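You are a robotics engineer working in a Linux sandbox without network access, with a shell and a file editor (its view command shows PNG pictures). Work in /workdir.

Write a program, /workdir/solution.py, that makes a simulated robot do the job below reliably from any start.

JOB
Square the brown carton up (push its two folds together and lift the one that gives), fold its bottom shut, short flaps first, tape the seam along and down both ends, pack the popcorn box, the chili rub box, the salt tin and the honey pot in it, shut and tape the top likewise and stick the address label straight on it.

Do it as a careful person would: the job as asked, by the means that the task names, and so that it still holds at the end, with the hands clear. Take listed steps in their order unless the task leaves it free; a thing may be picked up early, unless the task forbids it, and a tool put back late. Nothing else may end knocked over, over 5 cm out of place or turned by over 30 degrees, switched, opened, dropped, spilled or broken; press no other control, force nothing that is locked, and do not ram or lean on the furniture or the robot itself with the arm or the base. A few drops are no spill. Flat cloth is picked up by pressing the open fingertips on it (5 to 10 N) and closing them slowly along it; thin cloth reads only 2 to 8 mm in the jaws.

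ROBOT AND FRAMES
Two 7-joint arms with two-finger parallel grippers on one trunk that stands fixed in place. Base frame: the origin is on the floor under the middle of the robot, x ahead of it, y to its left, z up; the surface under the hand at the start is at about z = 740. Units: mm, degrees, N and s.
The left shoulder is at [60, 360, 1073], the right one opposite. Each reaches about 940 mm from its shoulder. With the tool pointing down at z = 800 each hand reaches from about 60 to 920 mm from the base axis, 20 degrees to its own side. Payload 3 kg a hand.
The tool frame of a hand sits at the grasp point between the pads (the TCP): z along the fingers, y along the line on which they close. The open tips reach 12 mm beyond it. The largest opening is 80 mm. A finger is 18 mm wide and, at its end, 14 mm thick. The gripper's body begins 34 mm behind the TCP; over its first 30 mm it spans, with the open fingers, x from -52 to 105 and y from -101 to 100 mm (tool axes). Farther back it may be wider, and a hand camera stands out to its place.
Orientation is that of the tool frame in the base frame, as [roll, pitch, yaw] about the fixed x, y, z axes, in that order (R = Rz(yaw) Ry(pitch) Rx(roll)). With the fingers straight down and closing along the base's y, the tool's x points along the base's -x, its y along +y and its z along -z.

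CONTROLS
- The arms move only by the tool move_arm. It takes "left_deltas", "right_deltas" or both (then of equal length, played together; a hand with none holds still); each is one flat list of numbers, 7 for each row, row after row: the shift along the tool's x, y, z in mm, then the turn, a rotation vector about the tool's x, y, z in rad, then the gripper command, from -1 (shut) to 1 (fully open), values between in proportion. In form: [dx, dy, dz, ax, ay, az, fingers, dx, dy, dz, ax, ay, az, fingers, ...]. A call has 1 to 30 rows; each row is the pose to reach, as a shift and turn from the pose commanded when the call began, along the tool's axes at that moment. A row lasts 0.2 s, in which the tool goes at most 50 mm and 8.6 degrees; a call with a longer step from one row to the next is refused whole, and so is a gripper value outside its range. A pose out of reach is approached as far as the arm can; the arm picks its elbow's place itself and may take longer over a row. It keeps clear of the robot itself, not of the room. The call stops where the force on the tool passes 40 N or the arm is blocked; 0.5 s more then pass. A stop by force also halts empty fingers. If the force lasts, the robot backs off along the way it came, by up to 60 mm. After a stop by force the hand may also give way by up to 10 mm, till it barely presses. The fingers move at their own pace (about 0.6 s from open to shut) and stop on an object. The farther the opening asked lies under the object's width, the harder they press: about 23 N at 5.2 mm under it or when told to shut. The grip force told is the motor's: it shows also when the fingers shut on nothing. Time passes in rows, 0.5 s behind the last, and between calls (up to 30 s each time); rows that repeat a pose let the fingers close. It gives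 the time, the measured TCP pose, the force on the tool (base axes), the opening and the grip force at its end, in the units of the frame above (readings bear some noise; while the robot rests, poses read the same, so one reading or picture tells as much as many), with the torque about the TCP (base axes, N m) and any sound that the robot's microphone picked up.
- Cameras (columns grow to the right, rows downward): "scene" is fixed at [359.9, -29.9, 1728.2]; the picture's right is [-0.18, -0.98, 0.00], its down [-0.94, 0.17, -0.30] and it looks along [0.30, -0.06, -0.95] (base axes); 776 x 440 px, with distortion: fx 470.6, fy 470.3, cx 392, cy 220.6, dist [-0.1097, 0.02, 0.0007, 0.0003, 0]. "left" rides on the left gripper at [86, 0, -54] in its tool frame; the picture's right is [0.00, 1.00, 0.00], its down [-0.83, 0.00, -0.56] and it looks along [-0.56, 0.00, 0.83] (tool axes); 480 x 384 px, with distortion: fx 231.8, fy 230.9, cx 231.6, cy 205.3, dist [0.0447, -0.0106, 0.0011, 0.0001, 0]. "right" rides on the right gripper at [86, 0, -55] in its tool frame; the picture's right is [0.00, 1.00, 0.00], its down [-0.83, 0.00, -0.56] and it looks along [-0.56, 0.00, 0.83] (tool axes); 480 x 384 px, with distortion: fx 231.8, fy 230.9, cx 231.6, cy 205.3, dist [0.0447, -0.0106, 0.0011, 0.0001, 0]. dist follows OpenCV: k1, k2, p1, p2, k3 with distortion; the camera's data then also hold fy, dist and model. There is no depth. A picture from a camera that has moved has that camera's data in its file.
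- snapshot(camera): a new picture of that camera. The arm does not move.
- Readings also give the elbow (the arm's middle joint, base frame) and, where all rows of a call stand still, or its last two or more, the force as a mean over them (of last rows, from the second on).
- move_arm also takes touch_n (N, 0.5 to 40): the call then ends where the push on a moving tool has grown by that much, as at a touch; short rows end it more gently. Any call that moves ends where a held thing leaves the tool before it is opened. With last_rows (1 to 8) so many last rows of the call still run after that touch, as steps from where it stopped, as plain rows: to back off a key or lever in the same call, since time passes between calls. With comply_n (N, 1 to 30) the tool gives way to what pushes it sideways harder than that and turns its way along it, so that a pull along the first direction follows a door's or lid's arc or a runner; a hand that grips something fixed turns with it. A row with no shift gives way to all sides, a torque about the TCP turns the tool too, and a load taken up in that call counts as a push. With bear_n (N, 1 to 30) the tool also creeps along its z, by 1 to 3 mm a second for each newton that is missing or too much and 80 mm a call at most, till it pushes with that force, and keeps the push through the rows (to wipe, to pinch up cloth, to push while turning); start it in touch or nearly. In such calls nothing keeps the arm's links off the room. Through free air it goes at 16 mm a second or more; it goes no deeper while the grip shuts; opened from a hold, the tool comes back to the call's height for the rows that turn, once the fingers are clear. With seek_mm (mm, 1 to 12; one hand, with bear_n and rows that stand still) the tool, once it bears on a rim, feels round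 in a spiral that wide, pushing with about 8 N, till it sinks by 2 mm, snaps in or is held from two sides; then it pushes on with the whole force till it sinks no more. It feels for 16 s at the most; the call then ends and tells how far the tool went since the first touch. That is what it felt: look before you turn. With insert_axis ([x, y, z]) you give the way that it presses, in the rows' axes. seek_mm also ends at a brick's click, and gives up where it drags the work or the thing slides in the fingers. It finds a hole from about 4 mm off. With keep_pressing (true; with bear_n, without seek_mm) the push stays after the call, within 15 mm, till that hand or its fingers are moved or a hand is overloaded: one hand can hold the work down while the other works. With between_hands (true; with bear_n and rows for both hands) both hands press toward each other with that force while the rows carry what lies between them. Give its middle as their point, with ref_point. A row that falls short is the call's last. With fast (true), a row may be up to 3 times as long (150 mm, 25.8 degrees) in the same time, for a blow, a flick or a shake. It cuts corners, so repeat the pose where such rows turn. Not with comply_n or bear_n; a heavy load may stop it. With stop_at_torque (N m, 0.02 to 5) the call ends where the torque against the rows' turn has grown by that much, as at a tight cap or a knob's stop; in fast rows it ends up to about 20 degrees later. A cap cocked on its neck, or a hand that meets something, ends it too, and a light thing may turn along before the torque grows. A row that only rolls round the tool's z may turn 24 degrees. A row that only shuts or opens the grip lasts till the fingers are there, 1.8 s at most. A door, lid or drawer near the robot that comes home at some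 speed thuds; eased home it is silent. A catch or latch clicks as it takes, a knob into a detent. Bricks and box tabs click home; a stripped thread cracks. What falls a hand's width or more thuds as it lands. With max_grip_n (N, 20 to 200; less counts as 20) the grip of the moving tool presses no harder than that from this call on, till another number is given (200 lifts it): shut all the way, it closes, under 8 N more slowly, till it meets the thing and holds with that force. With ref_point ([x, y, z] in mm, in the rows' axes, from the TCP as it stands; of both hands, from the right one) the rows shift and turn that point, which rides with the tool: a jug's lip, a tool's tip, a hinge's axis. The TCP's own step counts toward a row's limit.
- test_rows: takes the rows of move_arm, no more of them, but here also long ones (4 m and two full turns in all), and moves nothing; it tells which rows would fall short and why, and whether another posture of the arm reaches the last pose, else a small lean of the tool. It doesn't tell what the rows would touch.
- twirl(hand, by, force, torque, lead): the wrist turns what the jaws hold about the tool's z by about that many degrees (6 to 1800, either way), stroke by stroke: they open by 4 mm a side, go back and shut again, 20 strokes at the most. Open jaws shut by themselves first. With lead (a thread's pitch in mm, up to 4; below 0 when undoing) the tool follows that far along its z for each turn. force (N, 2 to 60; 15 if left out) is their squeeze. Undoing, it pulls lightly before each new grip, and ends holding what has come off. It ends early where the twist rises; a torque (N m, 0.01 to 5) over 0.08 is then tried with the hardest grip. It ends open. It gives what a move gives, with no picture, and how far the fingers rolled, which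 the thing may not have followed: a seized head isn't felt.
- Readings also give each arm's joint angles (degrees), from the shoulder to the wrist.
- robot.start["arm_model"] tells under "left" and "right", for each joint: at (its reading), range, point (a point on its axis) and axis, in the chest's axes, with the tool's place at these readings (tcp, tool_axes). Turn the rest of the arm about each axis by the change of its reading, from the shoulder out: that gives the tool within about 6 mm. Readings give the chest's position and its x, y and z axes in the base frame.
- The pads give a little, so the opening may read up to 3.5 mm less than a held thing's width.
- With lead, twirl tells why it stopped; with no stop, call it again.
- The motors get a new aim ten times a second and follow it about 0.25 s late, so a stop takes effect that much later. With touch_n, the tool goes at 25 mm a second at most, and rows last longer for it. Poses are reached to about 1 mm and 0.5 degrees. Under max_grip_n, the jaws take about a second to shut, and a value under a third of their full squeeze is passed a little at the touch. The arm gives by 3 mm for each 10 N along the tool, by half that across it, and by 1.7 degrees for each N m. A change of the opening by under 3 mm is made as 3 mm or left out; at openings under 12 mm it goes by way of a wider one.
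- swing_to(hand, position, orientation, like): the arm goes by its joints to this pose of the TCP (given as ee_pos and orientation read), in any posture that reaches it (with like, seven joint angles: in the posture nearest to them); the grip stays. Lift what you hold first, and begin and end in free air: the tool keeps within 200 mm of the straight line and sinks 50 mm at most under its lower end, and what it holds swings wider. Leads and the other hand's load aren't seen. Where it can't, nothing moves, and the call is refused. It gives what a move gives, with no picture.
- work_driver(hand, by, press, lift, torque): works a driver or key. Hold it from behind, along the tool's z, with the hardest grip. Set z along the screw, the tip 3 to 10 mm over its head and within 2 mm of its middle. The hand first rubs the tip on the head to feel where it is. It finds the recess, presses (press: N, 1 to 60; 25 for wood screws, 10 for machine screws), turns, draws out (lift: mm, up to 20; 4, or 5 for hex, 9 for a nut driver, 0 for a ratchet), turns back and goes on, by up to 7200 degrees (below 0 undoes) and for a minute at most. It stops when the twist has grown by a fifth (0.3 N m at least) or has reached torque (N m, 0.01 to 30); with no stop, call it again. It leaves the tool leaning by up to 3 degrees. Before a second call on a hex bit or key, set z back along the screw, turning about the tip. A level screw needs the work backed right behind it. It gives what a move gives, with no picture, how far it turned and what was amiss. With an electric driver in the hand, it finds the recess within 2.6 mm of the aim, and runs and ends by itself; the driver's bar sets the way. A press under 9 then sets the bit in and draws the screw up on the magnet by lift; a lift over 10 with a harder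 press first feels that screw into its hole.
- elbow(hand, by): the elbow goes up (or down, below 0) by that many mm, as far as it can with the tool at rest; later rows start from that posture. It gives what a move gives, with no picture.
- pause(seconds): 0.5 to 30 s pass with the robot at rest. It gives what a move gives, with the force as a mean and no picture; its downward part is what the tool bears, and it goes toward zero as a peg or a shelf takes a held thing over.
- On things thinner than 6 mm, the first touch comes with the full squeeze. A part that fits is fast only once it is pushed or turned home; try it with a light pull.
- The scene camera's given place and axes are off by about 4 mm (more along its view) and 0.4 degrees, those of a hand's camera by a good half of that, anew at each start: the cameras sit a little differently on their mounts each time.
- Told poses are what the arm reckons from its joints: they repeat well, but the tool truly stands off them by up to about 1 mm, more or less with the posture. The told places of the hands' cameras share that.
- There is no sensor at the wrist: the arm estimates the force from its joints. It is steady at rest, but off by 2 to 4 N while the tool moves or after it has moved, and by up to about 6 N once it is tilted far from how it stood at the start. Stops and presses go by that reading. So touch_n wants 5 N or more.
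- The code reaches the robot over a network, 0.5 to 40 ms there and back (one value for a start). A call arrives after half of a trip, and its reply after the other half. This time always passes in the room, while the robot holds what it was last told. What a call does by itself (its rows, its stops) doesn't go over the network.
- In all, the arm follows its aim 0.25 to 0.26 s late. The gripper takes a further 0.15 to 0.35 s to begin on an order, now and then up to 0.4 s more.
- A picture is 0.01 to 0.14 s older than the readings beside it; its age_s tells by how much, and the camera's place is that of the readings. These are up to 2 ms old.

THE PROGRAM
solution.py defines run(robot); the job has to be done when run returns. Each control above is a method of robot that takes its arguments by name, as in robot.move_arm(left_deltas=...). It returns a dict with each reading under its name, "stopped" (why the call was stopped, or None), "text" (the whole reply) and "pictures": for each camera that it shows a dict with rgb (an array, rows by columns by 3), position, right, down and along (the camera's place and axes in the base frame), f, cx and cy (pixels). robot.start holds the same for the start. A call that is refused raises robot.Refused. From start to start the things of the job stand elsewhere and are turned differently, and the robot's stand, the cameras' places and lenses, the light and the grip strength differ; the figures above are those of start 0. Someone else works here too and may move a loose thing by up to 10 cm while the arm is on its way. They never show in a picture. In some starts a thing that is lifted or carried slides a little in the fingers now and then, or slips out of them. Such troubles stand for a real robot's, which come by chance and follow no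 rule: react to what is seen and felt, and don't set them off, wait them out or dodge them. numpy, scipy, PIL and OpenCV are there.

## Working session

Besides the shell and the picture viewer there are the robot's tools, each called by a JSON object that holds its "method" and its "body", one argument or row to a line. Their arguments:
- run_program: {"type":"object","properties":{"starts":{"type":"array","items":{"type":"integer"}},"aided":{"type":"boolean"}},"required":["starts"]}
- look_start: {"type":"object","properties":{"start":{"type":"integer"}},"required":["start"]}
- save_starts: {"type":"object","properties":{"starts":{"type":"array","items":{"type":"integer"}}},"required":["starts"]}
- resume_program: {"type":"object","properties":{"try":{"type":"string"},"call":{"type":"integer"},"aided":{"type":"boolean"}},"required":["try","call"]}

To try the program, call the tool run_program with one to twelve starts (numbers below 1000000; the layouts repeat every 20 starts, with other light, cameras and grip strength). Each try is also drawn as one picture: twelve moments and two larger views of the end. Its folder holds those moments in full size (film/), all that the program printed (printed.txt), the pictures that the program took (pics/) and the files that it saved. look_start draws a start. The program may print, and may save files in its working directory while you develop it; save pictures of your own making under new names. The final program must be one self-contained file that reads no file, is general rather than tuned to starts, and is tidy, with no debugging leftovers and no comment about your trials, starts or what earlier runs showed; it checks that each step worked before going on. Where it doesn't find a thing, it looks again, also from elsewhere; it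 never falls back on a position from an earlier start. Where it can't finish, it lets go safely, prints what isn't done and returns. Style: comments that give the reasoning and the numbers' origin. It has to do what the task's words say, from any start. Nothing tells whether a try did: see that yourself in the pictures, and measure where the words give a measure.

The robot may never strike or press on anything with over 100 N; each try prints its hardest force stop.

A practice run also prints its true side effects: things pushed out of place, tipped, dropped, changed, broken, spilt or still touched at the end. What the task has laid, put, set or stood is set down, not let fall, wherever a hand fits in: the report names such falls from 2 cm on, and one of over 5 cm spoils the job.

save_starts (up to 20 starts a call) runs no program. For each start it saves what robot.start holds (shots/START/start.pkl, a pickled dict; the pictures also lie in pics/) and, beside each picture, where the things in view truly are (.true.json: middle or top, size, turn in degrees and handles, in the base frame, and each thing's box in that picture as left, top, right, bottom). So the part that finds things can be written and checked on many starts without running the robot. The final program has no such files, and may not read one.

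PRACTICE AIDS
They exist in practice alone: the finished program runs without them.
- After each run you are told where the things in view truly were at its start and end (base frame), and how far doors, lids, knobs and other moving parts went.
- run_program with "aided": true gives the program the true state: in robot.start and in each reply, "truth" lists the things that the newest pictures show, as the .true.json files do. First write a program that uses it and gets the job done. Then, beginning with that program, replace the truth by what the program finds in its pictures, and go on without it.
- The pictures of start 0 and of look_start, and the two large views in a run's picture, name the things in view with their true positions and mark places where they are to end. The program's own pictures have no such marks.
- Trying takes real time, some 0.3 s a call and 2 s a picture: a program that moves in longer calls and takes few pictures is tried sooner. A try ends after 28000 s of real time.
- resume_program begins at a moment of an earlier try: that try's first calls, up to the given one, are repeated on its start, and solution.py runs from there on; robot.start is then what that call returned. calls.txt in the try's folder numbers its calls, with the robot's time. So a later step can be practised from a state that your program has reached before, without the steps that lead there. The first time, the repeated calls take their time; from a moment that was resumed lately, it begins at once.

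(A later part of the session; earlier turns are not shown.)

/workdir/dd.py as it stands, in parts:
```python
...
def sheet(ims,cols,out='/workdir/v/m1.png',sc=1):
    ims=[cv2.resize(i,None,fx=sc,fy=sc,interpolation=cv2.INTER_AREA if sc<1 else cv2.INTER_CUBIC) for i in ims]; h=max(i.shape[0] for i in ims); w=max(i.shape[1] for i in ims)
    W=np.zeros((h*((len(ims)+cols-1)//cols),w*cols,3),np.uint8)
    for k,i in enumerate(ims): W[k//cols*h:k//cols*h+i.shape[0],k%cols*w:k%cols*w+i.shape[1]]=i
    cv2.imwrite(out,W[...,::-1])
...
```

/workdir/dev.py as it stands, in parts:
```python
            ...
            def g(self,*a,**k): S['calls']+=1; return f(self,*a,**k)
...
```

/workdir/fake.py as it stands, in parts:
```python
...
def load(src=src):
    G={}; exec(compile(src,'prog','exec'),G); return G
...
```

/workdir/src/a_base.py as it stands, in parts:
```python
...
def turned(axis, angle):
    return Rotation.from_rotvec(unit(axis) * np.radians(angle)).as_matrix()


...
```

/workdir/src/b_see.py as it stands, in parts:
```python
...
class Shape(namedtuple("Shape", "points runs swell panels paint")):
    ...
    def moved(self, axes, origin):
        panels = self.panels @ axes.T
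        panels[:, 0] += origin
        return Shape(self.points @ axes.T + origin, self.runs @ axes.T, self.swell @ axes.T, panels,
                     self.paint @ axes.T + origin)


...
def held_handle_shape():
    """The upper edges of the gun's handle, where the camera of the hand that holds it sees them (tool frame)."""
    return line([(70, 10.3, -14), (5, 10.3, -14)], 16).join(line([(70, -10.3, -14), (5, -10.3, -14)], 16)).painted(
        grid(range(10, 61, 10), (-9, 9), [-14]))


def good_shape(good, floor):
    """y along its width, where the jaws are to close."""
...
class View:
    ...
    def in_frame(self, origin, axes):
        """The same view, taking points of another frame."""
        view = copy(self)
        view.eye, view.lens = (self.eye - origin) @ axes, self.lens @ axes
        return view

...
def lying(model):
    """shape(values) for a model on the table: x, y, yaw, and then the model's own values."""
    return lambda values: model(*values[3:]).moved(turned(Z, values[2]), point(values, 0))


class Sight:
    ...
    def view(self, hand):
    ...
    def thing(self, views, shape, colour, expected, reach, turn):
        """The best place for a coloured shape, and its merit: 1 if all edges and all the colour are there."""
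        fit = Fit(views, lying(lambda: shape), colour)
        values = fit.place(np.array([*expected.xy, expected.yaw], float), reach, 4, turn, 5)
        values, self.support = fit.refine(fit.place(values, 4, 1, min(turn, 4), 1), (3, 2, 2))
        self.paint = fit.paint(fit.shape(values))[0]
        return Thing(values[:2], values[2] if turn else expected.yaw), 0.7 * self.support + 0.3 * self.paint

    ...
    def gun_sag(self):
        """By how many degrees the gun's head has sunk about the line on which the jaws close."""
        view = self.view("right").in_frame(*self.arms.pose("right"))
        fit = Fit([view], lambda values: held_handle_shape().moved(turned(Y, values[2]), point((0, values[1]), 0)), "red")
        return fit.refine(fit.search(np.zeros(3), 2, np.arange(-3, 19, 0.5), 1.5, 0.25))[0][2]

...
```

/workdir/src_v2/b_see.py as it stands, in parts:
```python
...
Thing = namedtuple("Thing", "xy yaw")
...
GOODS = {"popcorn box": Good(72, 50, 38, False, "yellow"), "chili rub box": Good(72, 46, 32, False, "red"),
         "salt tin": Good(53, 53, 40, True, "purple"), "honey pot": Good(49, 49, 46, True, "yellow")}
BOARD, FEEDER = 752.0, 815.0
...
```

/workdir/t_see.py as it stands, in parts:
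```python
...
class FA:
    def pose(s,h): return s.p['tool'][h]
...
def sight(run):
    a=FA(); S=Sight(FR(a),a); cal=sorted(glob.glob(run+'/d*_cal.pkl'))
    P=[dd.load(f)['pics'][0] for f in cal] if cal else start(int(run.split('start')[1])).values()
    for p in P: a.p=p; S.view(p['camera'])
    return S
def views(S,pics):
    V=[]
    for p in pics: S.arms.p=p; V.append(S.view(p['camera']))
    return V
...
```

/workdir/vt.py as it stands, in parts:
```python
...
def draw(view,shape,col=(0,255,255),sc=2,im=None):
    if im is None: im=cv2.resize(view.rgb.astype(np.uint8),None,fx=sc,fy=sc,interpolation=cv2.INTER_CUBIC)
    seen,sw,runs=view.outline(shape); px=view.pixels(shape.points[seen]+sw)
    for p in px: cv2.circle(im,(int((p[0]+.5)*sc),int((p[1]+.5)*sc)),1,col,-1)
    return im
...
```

```bash
cd /workdir && cat dev.py devtail.py lg.sh && cat t_good.py
```

```text
"""dev harness: truth eyes, logging, data capture"""
import numpy as np, pickle, cv2, traceback, time, os, sys
import kin
C='brown carton'
def hd(a): return np.array([np.cos(np.radians(a)),np.sin(np.radians(a)),0.])
def wrap(a,p=360): return (a+p/2)%p-p/2
def ring(T):
    for k in('left wall','right wall'):
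        if f'{C} {k}' in T: return T[f'{C} {k}']['now']
    return 180-T[f'{C} back wall']['now']
def t_sleeve(T):
    th=ring(T)
    if C in T: yaw=T[C]['yaw']; A=np.array(T[C]['centre'])-110*hd(yaw)
    else:
        w=T[f'{C} back wall']; yaw=np.degrees(np.arctan2(-w['axis'][1],-w['axis'][0]))-90; A=np.array(w['centre'])-(110+150*np.cos(np.radians(th)))*hd(yaw)
    return A[:2],yaw,th
def t_box(T,h0):
    f=T[C]; yaw=f['yaw']; th=ring(T); c=np.array(f['centre'],float)
    w=[T[k] for k in(f'{C} left wall',f'{C} right wall',f'{C} back wall') if k in T][0]
    s=np.sign(np.cross(hd(yaw),np.array(w['centre'])-c)[2]); cen=c+75*hd(yaw+s*th)+1.75*hd(yaw+s*90)
    up=f['centre'][2]>830; h=h0+wrap(yaw-h0,180); same=abs(wrap(yaw-h))<90; e='bottom' if up else 'top'
    g=lambda k: T.get(f'{C} {k} {e} flap',{}).get('now',np.nan)
    sh=(g('right'),g('left')) if same else (g('left'),g('right'))
    lo=(g('back'),g('front')) if (s>0)==same else (g('front'),g('back'))
    return cen[:2],h,s*(th-90),sh,lo,up
def t_gun(T):
    g=T['red tape gun']; y=g['yaw']; return (np.array(g['centre'])-39*hd(y)-18*hd(y+90))[:2],y
def t_thing(T,name):
    g=T[name]; return np.array(g['centre'][:2],float),wrap(g['yaw']+90,180)
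def fmt(x):
    if isinstance(x,(tuple,list,np.ndarray)): return '('+','.join(fmt(v) for v in x)+')'
    if isinstance(x,(bool,np.bool_,str)) or x is None: return str(x)
    return f'{x:.1f}'.rstrip('0').rstrip('.')
def flat(t): return np.concatenate([np.ravel(x).astype(float) for x in t])
LOG=[]; TRUTH=os.path.exists('/workdir/use_truth')
def log(*a):
    with open('log.txt','a') as f: print(*a,file=f)
def patch(G):
    Sight,Arms,Job=G['Sight'],G['Arms'],G['Job']; S={'n':0,'T':{},'calls':0}
    truth_mode=G.get('USE_TRUTH',False)
    def picture(self,camera):
        r=self.robot.snapshot(camera=camera); S['calls']+=1; p=dict(r['pictures'][camera]); p['truth']={t['name']:t for t in r.get('truth') or []}; p['camera']=camera
        p['q']={h:S['job'].arms.joints(h) for h in('left','right')}; p['tool']={h:S['job'].arms.pose(h) for h in('left','right')}
        return p
    def save(kind,pics,**kw):
        P=[]
        for p in pics:
            p=dict(p); p['png']=cv2.imencode('.png',p.pop('rgb')[...,::-1])[1]; P.append({k:v for k,v in p.items() if k in('png','truth','camera','q','tool','position','right','down','along','f','fy','cx','cy','dist')})
        pickle.dump(dict(kind=kind,pics=P,**kw),open(f"d{S['n']:03d}_{kind}.pkl",'wb')); S['n']+=1
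    globals()['SAVE']=save
    def merged(self,pics,need):
        T={}
        for p in pics: T.update(p['truth'])
        if need not in T and S['aided']:
            T={**{t['name']:t for t in self.robot.snapshot(camera='scene').get('truth') or []},**T}; S['calls']+=1
        return T
    def wrapf(kind,tf,make,need):
        real=getattr(Sight,kind,None)
        def f(self,views,*args):
            pics=[v.pic for v in views]
            T=merged(self,pics,need(args)) if truth_mode else {k:v for p in pics for k,v in p['truth'].items()}
            try: t=make(*tf(T,args))
            except (KeyError,IndexError): t=None
            if t is not None and kind=='box':
                e=args[0]; fill=lambda a,b: tuple(y if np.isnan(x) else x for x,y in zip(a,b)); t=t._replace(short_flaps=fill(t.short_flaps,e.short_flaps),long_flaps=fill(t.long_flaps,e.long_flaps))
            save(kind,pics,args=[tuple(a) if isinstance(a,tuple) else a for a in args],true=None if t is None else tuple(t),T=T)
            if truth_mode: out=t
            else: t0=time.time(); self.paint=np.nan; out=real(self,views,*args)
            log(f"[{S['calls']}] d{S['n']-1} {kind}",args[0] if kind=='good' else '',fmt(out),'' if truth_mode else f'ERR {fmt(flat(out)[:8]-flat(t)[:8]) if out and t else fmt(t)} s{self.support:.2f}'+('' if np.isnan(self.paint) else f' p{self.paint:.2f}'))
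            if kind in('box','sleeve'): log('      q',fmt(S['job'].arms.joints('left').round()),fmt(S['job'].arms.joints('right').round()),'aimerr',[fmt(S['job'].arms.aim[h][0]-S['job'].arms.pose(h)[0]) for h in('left','right')])
            return out
        setattr(Sight,kind,f)
    Sight.picture=picture
    vinit=G['View'].__init__
    def vinit2(self,p): vinit(self,p); self.pic=p
    G['View'].__init__=vinit2
    view=Sight.view
    def view2(self,h):
        had=h in self.mount_error; v=view(self,h)
        if not had and h in self.mount_error: log('   mount',h,fmt(self.mount_error[h])); save('cal',[v.pic])
        return v
    Sight.view=view2
    let_go=Job.let_go
    def let_go2(self):
        log('LET GO',repr(sys.exc_info()[1])[:400])
        if G.get('ABORT'): raise SystemError('abort')
        let_go(self)
    Job.let_go=let_go2
    wrapf('sleeve',lambda T,a:t_sleeve(T),G['Sleeve'],lambda a:C)
    wrapf('box',lambda T,a:t_box(T,a[0].heading),G['Box'],lambda a:C)
    wrapf('gun',lambda T,a:t_gun(T),G['Thing'],lambda a:'red tape gun')
    wrapf('good',lambda T,a:t_thing(T,a[0]),G['Thing'],lambda a:a[0])
    wrapf('label',lambda T,a:t_thing(T,'address label'),G['Thing'],lambda a:'address label')
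    st=Sight.still_there
    def st2(self,views,name,e):
        p=views[0].pic; r=st(self,views,name,e); save('good',[p],args=[name,tuple(e)],true=t_thing(p['truth'],name) if name in p['truth'] else None,T=p['truth'],last=True)
        log(f"   d{S['n']-1} still",r,f's{self.support:.2f} p{self.paint:.2f}'); return r
    Sight.still_there=st2
    play=Arms.play
    def play2(self,paths,options):
        Q={h:self.joints(h) for h in('left','right')}; w=(999,0,0,0); n=len(next(iter(paths.values())))
        for k in list(range(0,n,2))+[n-1]:
            for h,P in paths.items(): Q[h],_=kin.ik(h,*P[k],Q[h],it=4)
            w=min(w,kin.clear(Q['left'],Q['right'])+(k,))
        fr=[f for f in traceback.extract_stack() if f.filename==G['run'].__code__.co_filename and f.name not in('go','<genexpr>','feel','shift','grip')][-1]; at=f'{fr.name}:{fr.lineno}'
        if w[0]<12: log(f'   CLEAR {w[0]:.0f} L{w[1]} R{w[2]} row {w[3]}/{n} {at}')
        S['calls']+=1
        try: return play(self,paths,options)
        finally:
            t=self.now['text']; extra=[l for l in t.split('\n') if any(w in l.lower() for w in('sound','heard','thud','click','slip','reach','left the')) and 'rip' not in l]
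            if self.now['stopped'] or extra: log(f"   [{S['calls']}] {at} STOP",self.now['stopped'],extra)
            m=min(kin.margin(h,self.joints(h)) for h in paths)
            if m<2: log(f'   LIMIT {at}',[fmt(self.joints(h).round()) for h in paths])
    Arms.play=play2
    for nm in('wait','swing'):
        def mk(f):
            def g(self,*a,**k): S['calls']+=1; return f(self,*a,**k)
            return g
        setattr(Arms,nm,mk(getattr(Arms,nm)))
    feel=Arms.feel
    def feel2(self,station,depths,push,enough):
        vals=[]
        def p(): vals.append(push()); return vals[-1]
        d=feel(self,station,depths,p,enough); log('   feel',sys._getframe(1).f_code.co_name,d,fmt(np.array(vals[1:])-vals[0])); return d
    Arms.feel=feel2
    def mark(self,tag):
        a=self.arms; log(f"   [{S['calls']}] {tag} L",fmt(a.force('left')),'R',fmt(a.force('right')),'w',a.width('left'),a.width('right'))
        if tag in G.get('SHOOT',()):
            pics=[self.sight.picture(h) for h in('left','right')]; T={k:v for p in pics for k,v in p['truth'].items()}; save('mark',pics,tag=tag,T=T)
            for h,names in(('right',('red tape gun',)),('left',('address label','popcorn box','chili rub box','salt tin','honey pot'))):
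                p,R=a.pose(h)
                for n in names:
                    if n in T and np.linalg.norm(T[n]['centre']-p)<70: log('      in hand',n,fmt(R.T@(T[n]['centre']-p)),T[n].get('yaw'),T[n].get('tilt'))
    Job.mark=mark
    init=Job.__init__
    def init2(self,robot):
        S['job']=self; S['aided']='truth' in robot.start; S['calls']=G.get('CALL0',0)
        if 'left_ee_pos' not in robot.start: robot.start=robot.pause(seconds=0.5); S['calls']+=1
        init(self,robot)
    Job.__init__=init2
    run0=G['run']
    def run(robot):
        t0=time.time()
        try: (G.get('experiment') or run0)(robot)
        except Exception as e:
            log('EXC',repr(e),[f'{f.name}:{f.lineno}' for f in traceback.extract_tb(e.__traceback__)][2:]); print('EXC',repr(e)[:200],[f'{f.name}:{f.lineno}' for f in traceback.extract_tb(e.__traceback__)][2:4])
        log('real',round(time.time()-t0),'cpu',round(time.process_time()))
    run.__code__=run.__code__.replace(co_filename=run0.__code__.co_filename) if False else run.__code__
    G['run_dev']=run


# ======================================================================== development only
import sys, pickle, traceback
sys.path.insert(0, '/workdir')
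import dev
dev.patch(globals())
_run = run_dev


def run(robot):
    _run(robot)
#!/bin/bash
grep -hv '^  File\|^    [a-zA-Z^~]\|^       \|^     *[~^]\|^Traceback' /workdir/runs/$1*/log.txt | cut -c1-${2:-200}
from t_see import *
from multiprocessing import Pool
def job(run):
    S=sight(run); out=[]; prev=None
    for f in sorted(glob.glob(run+'/d*.pkl')):
        d=dd.load(f); k=d['kind']; tag=f[5:22]
        if k=='hand' and d['name']=='red tape gun' and 20<d['width']<24 and d['name'] in d['T']:
            S.arms.p=d['pics'][0]; t=d['T'][d['name']]['tilt']%90; out.append(('sag',tag,S.gun_sag()-t,t))
        if k in('gun','label') and d['true'] is not None:
            o,V=one(S,d); out.append((k,tag,None if o is None else flat(o)-flat(d['true']),S.support,S.paint))
        if k!='good' or d['true'] is None: continue
        V=views(S,d['pics']); name=d['args'][0]; e=Thing(*d['args'][1][:2]); tr=d['true']; z=d['pics'][0]['tool']['left'][0][2]; t0=time.time()
        if d.get('last'):
            e=Lying(e.xy,e.yaw,BOARD,GOODS[name]); out.append(('last',tag,S.still_there(V,e),np.linalg.norm(e.xy-tr[0]),S.support,S.paint)); continue
        if z>950: o=S.good(V,name,Thing(np.array([755.,60]),0),200); prev=V
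        else: o=S.good(prev+V,name,e,24)
        out.append(('far' if z>950 else 'near',tag,name,None if o is None else np.r_[o.xy-tr[0],(o.yaw-tr[1]+90)%180-90 if o.good.form=='box' else 0,o.floor-752,o.good.height-GOODS[name].height],S.merit,time.time()-t0))
    return out
if __name__=='__main__':
    R=sum(Pool(2).map(job,sorted(r for a in sys.argv[1:] for r in glob.glob(f'runs/{a}*'))),[]); pickle.dump(R,open('v/t_good.pkl','wb'))
    e=np.array([r[2] for r in R if r[0]=='sag']); print('sag',len(e),e.mean().round(2),e.std().round(2),[fmt(r[1:]) for r in R if r[0]=='sag' and abs(r[2]-e.mean())>1.5])
    for k in('gun','label'):
        L=[r for r in R if r[0]==k]; print(k,len(L),'min',np.min([r[3:] for r in L],0).round(2),[fmt(r[1:]) for r in L if r[2] is None or abs(r[2]).max()>3])
    L=[r for r in R if r[0]=='last']; print('last',len(L),np.min([r[4:] for r in L if r[3]<6],0).round(2),[fmt(r[1:]) for r in L if not r[2] or r[3]>6])
    for k in('far','near'):
        L=[r for r in R if r[0]==k]; G=np.array([r[3] for r in L if r[3] is not None]); print(k,len(L),'rms',np.sqrt((G**2).mean(0)).round(1),'merit pct',np.percentile([r[4] for r in L],[2,10,50]).round(2),'t',np.mean([r[5] for r in L]).round(1))
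        for r in L:
            if r[3] is None or abs(r[3]).max()>3.2: print('   ',r[1],r[2],fmt(r[3]),round(r[4],2))
```

```bash
cd /workdir && cat fake.py t_all.py t_see.py vt.py dd.py x4.py x3.py; ls runs | tail -20; nproc
```

```text
"""kinematic dry run of the job: joint margins and arm-arm clearance per step"""
import sys,pickle,traceback,numpy as np,kin
src=''.join(open('/workdir/src/'+f).read() for f in('a_base.py','b_see.py','c_job.py'))
def load(src=src):
    G={}; exec(compile(src,'prog','exec'),G); return G
K=0.05
def track(h,p,R,q): return kin.step(h,p,R,q,K)
def dry(G,steps,start=0,fold=(647,-91.4),yaw=-108,gun=(620,-577,0),label=(541,80,-11),board=(752,94,1),state=None,verbose=True,off=(0,0,0),q0=None):
    Arms,Job,Sight,Thing=G['Arms'],G['Job'],G['Sight'],G['Thing']
    s0=pickle.load(open(f'/workdir/shots/{start}/start.pkl','rb')); Q={h:np.array(s0[h+'_joint angles']) for h in('left','right')}; R={}
    if q0: Q={h:np.array(v,float) for h,v in q0.items()}
    A=np.array; OBS={'feeder':(A([*(A(label[:2])+25*G['level'](label[2])[:2]),777.5]),A([59,60,37.5]),label[2]),'table':(A([900,0,720]),A([420,1000,20]),0),
      'goods':(A([*board[:2],769]),A([80,92,24]),board[2]),'gun':(A([*(G['GUN_REST'].xy+[39,18]),769]),A([153,62,29]),0),'leaf':(A([930,-290,800]),A([45,200,60]),0)}
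    def where():
        f=[f for f in traceback.extract_stack() if f.filename=='prog' and f.name not in('go','<genexpr>','feel','shift','grip','swing')][-1]; return f.name
    def note(e):
        r=R.setdefault(where(),[999,None,999,None,999,None]); c=kin.clear(Q['left'],Q['right'])
        if c[0]<r[0]: r[0],r[1]=c[0],(int(c[1]),int(c[2]))
        for h in Q:
            S=kin.spheres(h,Q[h])
            for nm,(cen,half,yw) in OBS.items():
                if (nm=='feeder' and 'label' in where()) or (nm=='gun' and('gun' in where() or 'tape' in where())): continue
                k=[i for i in range(len(S)) if not(14<=i<18 and nm in('table','goods'))]
                d=np.abs((S[k,:3]-cen)@G['turned'](G['Z'],yw))-half; d=np.linalg.norm(np.maximum(d,0),axis=1)+np.minimum(d.max(1),0)-S[k,3]
                if d.min()<r[4]: r[4],r[5]=d.min(),f'{h[0]}{k[d.argmin()]}{nm}'
            lo,hi=kin.M[h]['range'].T; d=np.minimum(Q[h]-lo,hi-Q[h]); d[3]=min(d[3],Q[h][3]-25); m=d.min() if e.get(h,0)<3 else -e[h]
            if m<r[2]: r[2],r[3]=m,f'{h[0]}{d.argmin()+1}'
    T=[0]
    def play(self,paths,options):
        n=len(next(iter(paths.values()))); T[0]+=0.2*n+0.6
        for k in range(n):
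            e={}
            for h,P in paths.items(): Q[h],e[h]=track(h,*P[k],Q[h]); self.aim[h]=P[k]
            if k%2==0 or k==n-1: note(e)
        return options.get('touch_n')==6
    def swing(self,h,pose,like):
        q=np.array(like,float)
        for i in range(12): q,e=kin.step(h,*pose,q,0)
        a=Q[h]; T[0]+=1+np.abs(q-a).max()/50
        for t in np.linspace(0,1,8): Q[h]=a+(q-a)*t; note({h:e})
        self.aim[h]=pose
    def init(self,robot): self.aim={h:kin.fk(h,Q[h]) for h in Q}; self.opening={}
    def feel(self,station,depths,push,enough):
        d=depths[min(3,len(depths)-1)]; self.go(station(depths[0]),step=6); self.go(station(d),step=3); T[0]+=2; return d
    def grip(self,h,o):
        T[0]+=1.6; f=sys._getframe(1); w=where()
        return 22 if 'gun' in w else G['GOODS'][f.f_locals['name']].width-1.5 if 'name' in f.f_locals else 0.7 if 'label' in w else 3
    def wait(self,s): T[0]+=s
    Arms.__init__,Arms.play,Arms.swing,Arms.feel,Arms.grip,Arms.wait=init,play,swing,feel,grip,wait
    Arms.joints=lambda self,h:Q[h]; Arms.pose=lambda self,h:self.aim[h]; Arms.force=lambda self,h:np.zeros(3)
    Sight.view=lambda s,c:type('V',(),{'shows':lambda s,c,p:np.ones(len(p),bool)})()
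    class Snd(list):
        def clear(s): pass
    Arms.sounds=Snd(['rip','snap']); Arms.width=lambda s,h:80
    n={'s':0}
    def sleeve(s,p,e):
        n['s']+=1
        if verbose>1: print('     q',Q['left'].round(),Q['right'].round())
        return e._replace(fold=np.array(fold,float),yaw=yaw) if n['s']==1 and not state else e
    def box(s,p,e):
        if verbose>1: print('     q',Q['left'].round(),Q['right'].round())
        return e._replace(centre=e.centre+off[:2],heading=e.heading+off[2]) if any(e.centre is G.get(k) for k in('STAND_AT','PACK_AT','TAPE_AT')) else e
    Sight.sleeve,Sight.box=sleeve,box; Sight.still_there=lambda *a:True
    Sight.gun=lambda s,p,e: e if e.xy[1]<-650 else Thing(np.array(gun[:2],float),gun[2])
    offs={'popcorn box':(-48,-53),'chili rub box':(-48,53),'salt tin':(48,-50),'honey pot':(48,50)}
    Sight.good=lambda s,p,name,e: Thing(np.array(board[:2])+(G['turned'](G['Z'],board[2])@[*offs[name],0])[:2],board[2])
    Sight.label=lambda s,p,e,z: Thing(np.array(label[:2],float),label[2]) if z<820 else Thing(e.xy+36*G['level'](e.yaw+90)[:2],e.yaw)
    j=Job(None); j.gun_home=Thing(np.array(gun[:2],float),gun[2])
    if state: state(j,G)
    out=[]
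    for i in steps:
        nm,s=j.steps()[i]; R.clear(); s(); out.append((nm,dict(R)))
        if verbose: print(i,f't={T[0]:.0f}',' | '.join(f'{k} c{v[0]:.0f}{v[1] if v[0]<25 else ""} m{v[2]:.0f}{v[3]}'+(f' o{v[4]:.0f}{v[5]}' if v[4]<25 else '') for k,v in R.items()))
    return out,Q
if __name__=='__main__':
    dry(load(),range(17)); dry(load(),range(17),start=5,fold=(745,-88),yaw=-126,label=(513,25,14),board=(760,75,-14))
from fake import *
import json,glob,dev
def layout(i):
    T={}
    for f in glob.glob(f'/workdir/shots/{i}/pics/*.true.json'):
        for t in json.load(open(f))['things']: T[t['name']]=t
    A,y,_=dev.t_sleeve(T); k=dict(start=i,fold=A,yaw=y)
    if 'address label' in T: l=dev.t_thing(T,'address label'); k['label']=(*l[0],l[1])
    g=[T[n] for n in('popcorn box','chili rub box') if n in T]
    if g:
        yw=g[0]['yaw']+90; o=(48,53) if g[0]['name'][0]=='p' else (48,-53); k['board']=(*(np.array(g[0]['centre'])+o[0]*dev.hd(yw)+o[1]*dev.hd(yw+90))[:2],yw)
    return k
if __name__=='__main__':
    W={}
    for i in range(20):
        k=layout(i); o,_=dry(load(),range(17),verbose=0,**k)
        for n,(nm,R) in enumerate(o):
            for f,v in R.items():
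                w=W.setdefault((n,f),[(999,),(999,),(999,)])
                for j in range(3): w[j]=min(w[j],(round(v[2*j]),str(v[2*j+1]),i))
    for k,w in W.items():
        if w[0][0]<30 or w[1][0]<20 or w[2][0]<20: print(k,w)
from vt import *
import sys,glob,re
from dev import fmt
class FA:
    def pose(s,h): return s.p['tool'][h]
    def width(s,h): return 80
class FR:
    def __init__(s,a): s.a=a
    def snapshot(s,camera): return {'pictures':{camera:s.a.p}}
def sight(run):
    a=FA(); S=Sight(FR(a),a); cal=sorted(glob.glob(run+'/d*_cal.pkl'))
    P=[dd.load(f)['pics'][0] for f in cal] if cal else start(int(run.split('start')[1])).values()
    for p in P: a.p=p; S.view(p['camera'])
    return S
def views(S,pics):
    V=[]
    for p in pics: S.arms.p=p; V.append(S.view(p['camera']))
    return V
def flat(t): return np.concatenate([np.ravel(x).astype(float) for x in t])
def one(S,d,jit=None):
    V=views(S,d['pics']); k=d['kind']; a=d['args']; j=np.zeros(3) if jit is None else jit
    if k=='sleeve': e=Sleeve(*a[0]); out=S.sleeve(V,e._replace(fold=e.fold+j[:2],yaw=e.yaw+j[2]))
    elif k=='box': e=Box(*a[0]); out=S.box(V,e._replace(centre=e.centre+j[:2],heading=e.heading+j[2]))
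    elif k=='gun': e=Thing(*a[0]); out=S.gun(V,Thing(e.xy+j[:2],e.yaw+j[2]))
    elif k=='good' and d.get('last'): e=Thing(*a[1]); g=GOODS[a[0]]; out=S.thing(V,good_shape(g),g.colour,e,60,0,0.3)
    elif k=='good': e=Thing(*(a[1] or (np.array([755.,85]),0))); out=S.good(V,a[0],Thing(e.xy+j[:2],e.yaw+j[2]))
    elif k=='label': e=Thing(*(a[0] if a else (np.array([530.,50]),0))); out=S.label(V,Thing(e.xy+j[:2],e.yaw+j[2]),a[1] if a else 815)
    return out,V
if __name__=='__main__':
    rng=np.random.default_rng(0); J=float(sys.argv[1]); kinds=sys.argv[2].split(',')
    for r in sys.argv[3:]:
      for run in sorted(glob.glob(f'runs/{r}*')):
        S=sight(run); print(run,{h:e.round(1).tolist() for h,e in S.mount_error.items()})
        for f in sorted(glob.glob(run+'/d*.pkl')):
            d=dd.load(f)
            if d['kind'] not in kinds and not(kinds==['all'] and d['kind'] not in('mark','cal','hand')): continue
            a=rng.uniform(0,360); t=time.time(); out,V=one(S,d,np.array([J*cs(a),J*sn(a),rng.uniform(-.15,.15)*J])); t=time.time()-t
            err=np.array([np.nan]) if out is None else flat(out)-flat(d['true']) if d['true'] is not None else flat(out)
            print(' ',f[-15:-4].split('/')[-1],fmt(err[:8]),f'sup {S.support:.2f}',f'paint {S.paint:.2f}' if d['kind'] in('gun','good','label') else '',f'{t:.1f}s','' if d['true'] is not None else 'NOTRUTH')
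import numpy as np, cv2, pickle, time, dd
exec(open('/workdir/src/a_base.py').read()); exec(open('/workdir/src/b_see.py').read())
def draw(view,shape,col=(0,255,255),sc=2,im=None):
    if im is None: im=cv2.resize(view.rgb.astype(np.uint8),None,fx=sc,fy=sc,interpolation=cv2.INTER_CUBIC)
    seen,sw,runs=view.outline(shape); px=view.pixels(shape.points[seen]+sw)
    for p in px: cv2.circle(im,(int((p[0]+.5)*sc),int((p[1]+.5)*sc)),1,col,-1)
    return im
def start(s):
    st=pickle.load(open(f'/workdir/shots/{s}/start.pkl','rb')); out={}
    for h in HANDS:
        p=dict(st['pictures'][h]); p['tool']={h:(np.array(st[h+'_ee_pos']),Rotation.from_euler('xyz',st[h+'_orientation'],degrees=True).as_matrix())}; p['camera']=h; out[h]=p
    return out
import pickle,glob,cv2,numpy as np
def load(f):
    d=pickle.load(open(f,'rb'))
    for p in d['pics']: p['rgb']=np.ascontiguousarray(cv2.imdecode(p['png'],1)[...,::-1])
    return d
def get(run,n): return load(glob.glob(f'/workdir/runs/{run}_*/d{n:03d}_*.pkl')[0])
def sheet(ims,cols,out='/workdir/v/m1.png',sc=1):
    ims=[cv2.resize(i,None,fx=sc,fy=sc,interpolation=cv2.INTER_AREA if sc<1 else cv2.INTER_CUBIC) for i in ims]; h=max(i.shape[0] for i in ims); w=max(i.shape[1] for i in ims)
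    W=np.zeros((h*((len(ims)+cols-1)//cols),w*cols,3),np.uint8)
    for k,i in enumerate(ims): W[k//cols*h:k//cols*h+i.shape[0],k%cols*w:k%cols*w+i.shape[1]]=i
    cv2.imwrite(out,W[...,::-1])
if __name__=='__main__':
    import sys
    sheet([p['rgb'] for n in sys.argv[3:] for p in get(sys.argv[1],int(n))['pics']],int(sys.argv[2]))
def experiment(robot):
    j=Job(robot); a=j.arms; last={}
    def inhand(h,name,tag):
        p=j.sight.picture(h); T=p['truth']; o,R=a.pose(h); t=T.get(name)
        if not t: return
        v=np.r_[R.T@(t['centre']-o),t['tilt'],a.width(h)]
        if tag==0 or abs(v-last[h]).max()>1.8: dev.log('   H',name,tag,a.now['time'],dev.fmt(v),t['yaw']); dev.SAVE('hand',[p],tag=tag,name=name,T=T,width=a.width(h)); last[h]=v
    def guard(f,h,name):
        try: f()
        except Trouble as e:
            dev.log('   H TROUBLE',name,a.now['time'],str(e)[20:90],'| pose',dev.fmt(a.pose(h)[0]),'w',a.width(h),a.sounds); a.sounds.clear(); a.wait(1); inhand(h,name,0); j.let_go()
    def gun(hang):
        j.take_gun(); home=j.gun; inhand('right','red tape gun',0); a.shift(right=230*Z); inhand('right','red tape gun',1)
        carry={"right":(np.array([520.,-560,1100]),DOWN)}
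        a.go(carry)
        if hang: a.go({"right":(np.array([520.,-450,1150]),frame(Y,Z))})
        for k in range(14): a.go({'right':(a.aim['right'][0]+(-1)**k*40*X,a.aim['right'][1])},step=8); inhand('right','red tape gun',k+2)
        a.go(carry); j.lay_gun(Thing(np.array([620.,-590]),0),1000)
    def good(name):
        j.take_good(name); top=a.aim['left']; inhand('left',name,0)
        low=top[0]+40*X; low[2]=BOARD+GOODS[name].height-4
        for k in range(6): a.go({'left':(top[0]+(k%2)*40*X,top[1])},step=8); inhand('left',name,k+1)
        a.go({'left':(low+14*Z,top[1])},step=30); a.go({'left':(low-4*Z,top[1])},step=2,touch_n=6); a.grip('left',80); a.shift(left=100*Z)
    j.see_sleeve()
    for hang in (0,1,1): guard(lambda: gun(hang),'right','red tape gun')
    a.go(RIGHT_ASIDE)
    for name in [*PACKING]*2: guard(lambda: good(name),'left',name)
def experiment(robot):
    j=Job(robot); a=j.arms
    def inhand(h,name,tag):
        p=j.sight.picture(h); T=p['truth']; o,R=a.pose(h); dev.SAVE('hand',[p],tag=tag,name=name,T=T,width=a.width(h))
        t=T.get(name); dev.log('     ',tag,name,'w',a.width(h),t and (dev.fmt(R.T@(t['centre']-o)),t['centre'],t.get('yaw'),t.get('tilt')))
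    def guard(f,h,name):
        try: f()
        except Trouble as e:
            dev.log('TROUBLE',name,str(e)[:300],'| pose',dev.fmt(a.pose(h)[0]),'w',a.width(h),a.sounds); dev.log(a.now['text'][:600]); a.wait(1); inhand(h,name,'after')
            T={t['name']:t for t in robot.snapshot(camera='scene')['truth']}; dev.log('     scene',T.get(name)); j.let_go(); inhand(h,name,'up')
    def gun():
        j.take_gun(); home=j.gun; a.shift(right=230*Z)
        carry={"right":(np.array([520.,-560,1100]),DOWN)}
        a.go(carry,{"right":(np.array([520.,-450,1150]),frame(Y,Z))}); inhand('right','red tape gun','hang')
        a.go(carry); j.lay_gun(home,1000); a.go(RIGHT_ASIDE)
    def good(name):
        j.take_good(name); top=a.aim['left']
        a.go({'left':(np.array([620.,-200,990]),frame(level(-35)*sn(18)-Z*cs(18),level(-35)))},{'left':top}); inhand('left',name,'back')
        low=top[0]+40*X; low[2]=BOARD+GOODS[name].height-4
        a.go({'left':(low+10*Z,top[1])},step=30); a.go({'left':(low,top[1])},step=5); a.grip('left',80); a.shift(left=100*Z)
    j.see_sleeve()
    guard(gun,'right','red tape gun')
    for name in PACKING: guard(lambda: good(name),'left',name)
062_start41
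062_start42
062_start43
062_start44
062_start46
062_start47
063_start41
063_start43
063_start44
063_start46
063_start47
063_start48
063_start50
063_start51
063_start52
063_start53
064_start41
064_start46
064_start47
064_start50
2
```

```bash
cd /workdir && export OMP_NUM_THREADS=1 OPENBLAS_NUM_THREADS=1 && sed -i "s/e=Thing(\*d\['args'\]\[1\]\[:2\]);/e=Thing(*(d['args'][1] or (np.array([755.,85]),0))[:2]);/" t_good.py && time python t_good.py 060 061 062 063 064 2>&1 | tail -60
```

```text
sag 42 -1.03 4.02 ['(062_start46/d004_,1.2,0)', '(063_start50/d005_,0.5,0)', '(063_start53/d005_,0.5,0)', '(064_start41/d005_,2,0)', '(064_start41/d009_,1.9,0)', '(064_start46/d005_,0.8,0)', '(064_start46/d008_,0.9,0)', '(064_start47/d005_,0.5,0)', '(064_start47/d006_,-17.7,13)', '(064_start47/d007_,-19.1,17)', '(064_start47/d015_,0.5,0)', '(064_start50/d005_,1.4,0)', '(064_start50/d008_,1.6,0)', '(064_start50/d012_,1.5,0)']
gun 63 min [0.31 0.  ] ['(064_start41/d011_,None,0.3,0.5)', '(064_start41/d012_,None,0.4,0)', '(064_start41/d013_,None,0.4,0)', '(064_start41/d014_,None,0.4,0)', '(064_start41/d015_,None,0.6,0.1)', '(064_start46/d004_,(-3.7,0.1,-0.6),0.9,1)', '(064_start46/d006_,(-3.1,-0.5,-0.6),1,1)', '(064_start46/d010_,(-3.1,-0.8,-0.8),1,1)']
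label 4 min [1. 1.] []
last 68 [0.66 0.88] ['(064_start46/d021_,False,0.8,0.8,0.9)', '(064_start47/d038_,False,1.5,0.7,0.9)', '(064_start50/d043_,False,44,0.8,1)']
far 88 rms [1.7 1.5 0.6 1.8 1.5] merit pct [0.7  0.84 0.97] t 1.0
    060_start29/d020_ popcorn box None 0.67
    060_start29/d021_ popcorn box None 0.71
    060_start29/d025_ chili rub box (0.1,-3.5,0.1,0,0) 0.92
    062_start42/d006_ popcorn box None 0.46
    063_start43/d010_ chili rub box (1.9,7.1,-0.8,-12,0) 0.86
    063_start44/d010_ chili rub box (-0.5,-3.3,-1,0,0) 0.83
    063_start44/d018_ honey pot (-0.9,-4.4,0,0,0) 1.0
    063_start53/d019_ honey pot (-3.5,-1.2,0,0,0) 1.0
    064_start46/d035_ chili rub box (-7.7,2.1,0,-12,14) 0.85
near 87 rms [1.  1.1 0.4 0.  0. ] merit pct [0.9  0.92 0.97] t 0.3
    061_start29/d004_ honey pot (0.5,-3.2,0,0,0) 0.98
real	1m33.343s
user	2m33.780s
sys	0m0.863s
```

```bash
cd /workdir && export OMP_NUM_THREADS=1 && cat > t1.py <<'E'
from t_see import *
ims=[]
for run,n in (('064_start46',21),('064_start47',38),('062_start42',6)):
    S=sight('runs/'+run); d=dd.load(glob.glob(f'runs/{run}/d{n:03d}*')[0]); V=views(S,d['pics']); name=d['args'][0]; e=Thing(*d['args'][1][:2]); g=GOODS[name]
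    t,m=S.thing(V,good_shape(g,BOARD),g.colour,e,60,0); print(run,n,name,e,t,m,d['true'],d['pics'][0]['tool']['left'][0])
    im=draw(V[0],lying(lambda:good_shape(g,BOARD))(np.array([*t.xy,t.yaw])),sc=1); im=draw(V[0],lying(lambda:good_shape(g,BOARD))(np.array([*d['true'][0],d['true'][1]])),(255,0,255),sc=1,im=im); ims.append(im)
for n in (5,6,7):
    run='064_start47'; S=sight('runs/'+run); d=dd.load(glob.glob(f'runs/{run}/d{n:03d}*')[0]); S.arms.p=d['pics'][0]; s=S.gun_sag(); v=S.view('right').in_frame(*S.arms.pose('right')); print(n,s,d['T'][d['name']],d['pics'][0]['tool']['right'][0])
    ims.append(draw(v,held_handle_shape().moved(turned(Y,s),np.zeros(3)),sc=1))
dd.sheet(ims,3)
E
python t1.py
```

```text
064_start46 21 chili rub box Thing(xy=array([705.38117663, 136.52512044]), yaw=np.float64(-10.162183673010661)) Thing(xy=array([688.80662031, 140.77752326]), yaw=np.float64(-10.162183673010661)) 0.8451270674901359 (array([706., 137.]), -11.0) [720.4 134.3 780.5]
064_start47 38 chili rub box Thing(xy=array([752.48909451,  93.96483651]), yaw=np.float64(-5.527492312807508)) Thing(xy=array([713.09779793,  98.8564938 ]), yaw=np.float64(-5.527492312807508)) 0.7451283164464272 (array([751.,  94.]), -5.0) [766.6  92.8 779.9]
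062_start42 6 popcorn box Thing(xy=array([755.,  85.]), yaw=0.0) Thing(xy=array([813.16349806, 123.37348912]), yaw=0.0) 0.31642130234008886 (array([711.,  33.]), -1.0) [690.4  84.2 990.6]
5 0.4735270831805508 {'name': 'red tape gun', 'centre': [657.0, -565.0, 769.0], 'size': [307.0, 125.0, 58.0], 'yaw': -6.0, 'tilt': 0, 'foot_top_z': [740.0, 798.0], 'handles': [[562.0, -571.0, 769.0]]} [ 615.5 -577.   769.2]
6 -4.714269970125252 {'name': 'red tape gun', 'centre': [655.0, -566.0, 988.0], 'size': [307.0, 125.0, 58.0], 'yaw': -7.0, 'tilt': 13, 'foot_top_z': [925.0, 1052.0], 'handles': [[563.0, -572.0, 1010.0]]} [ 615.1 -577.6  998.1]
7 -2.0948086163122452 {'name': 'red tape gun', 'centre': [598.0, -543.0, 1088.0], 'size': [307.0, 125.0, 58.0], 'yaw': 0.0, 'tilt': 17, 'foot_top_z': [1016.0, 1160.0], 'handles': [[508.0, -561.0, 1115.0]]} [ 560.  -560.5 1100.2]
```

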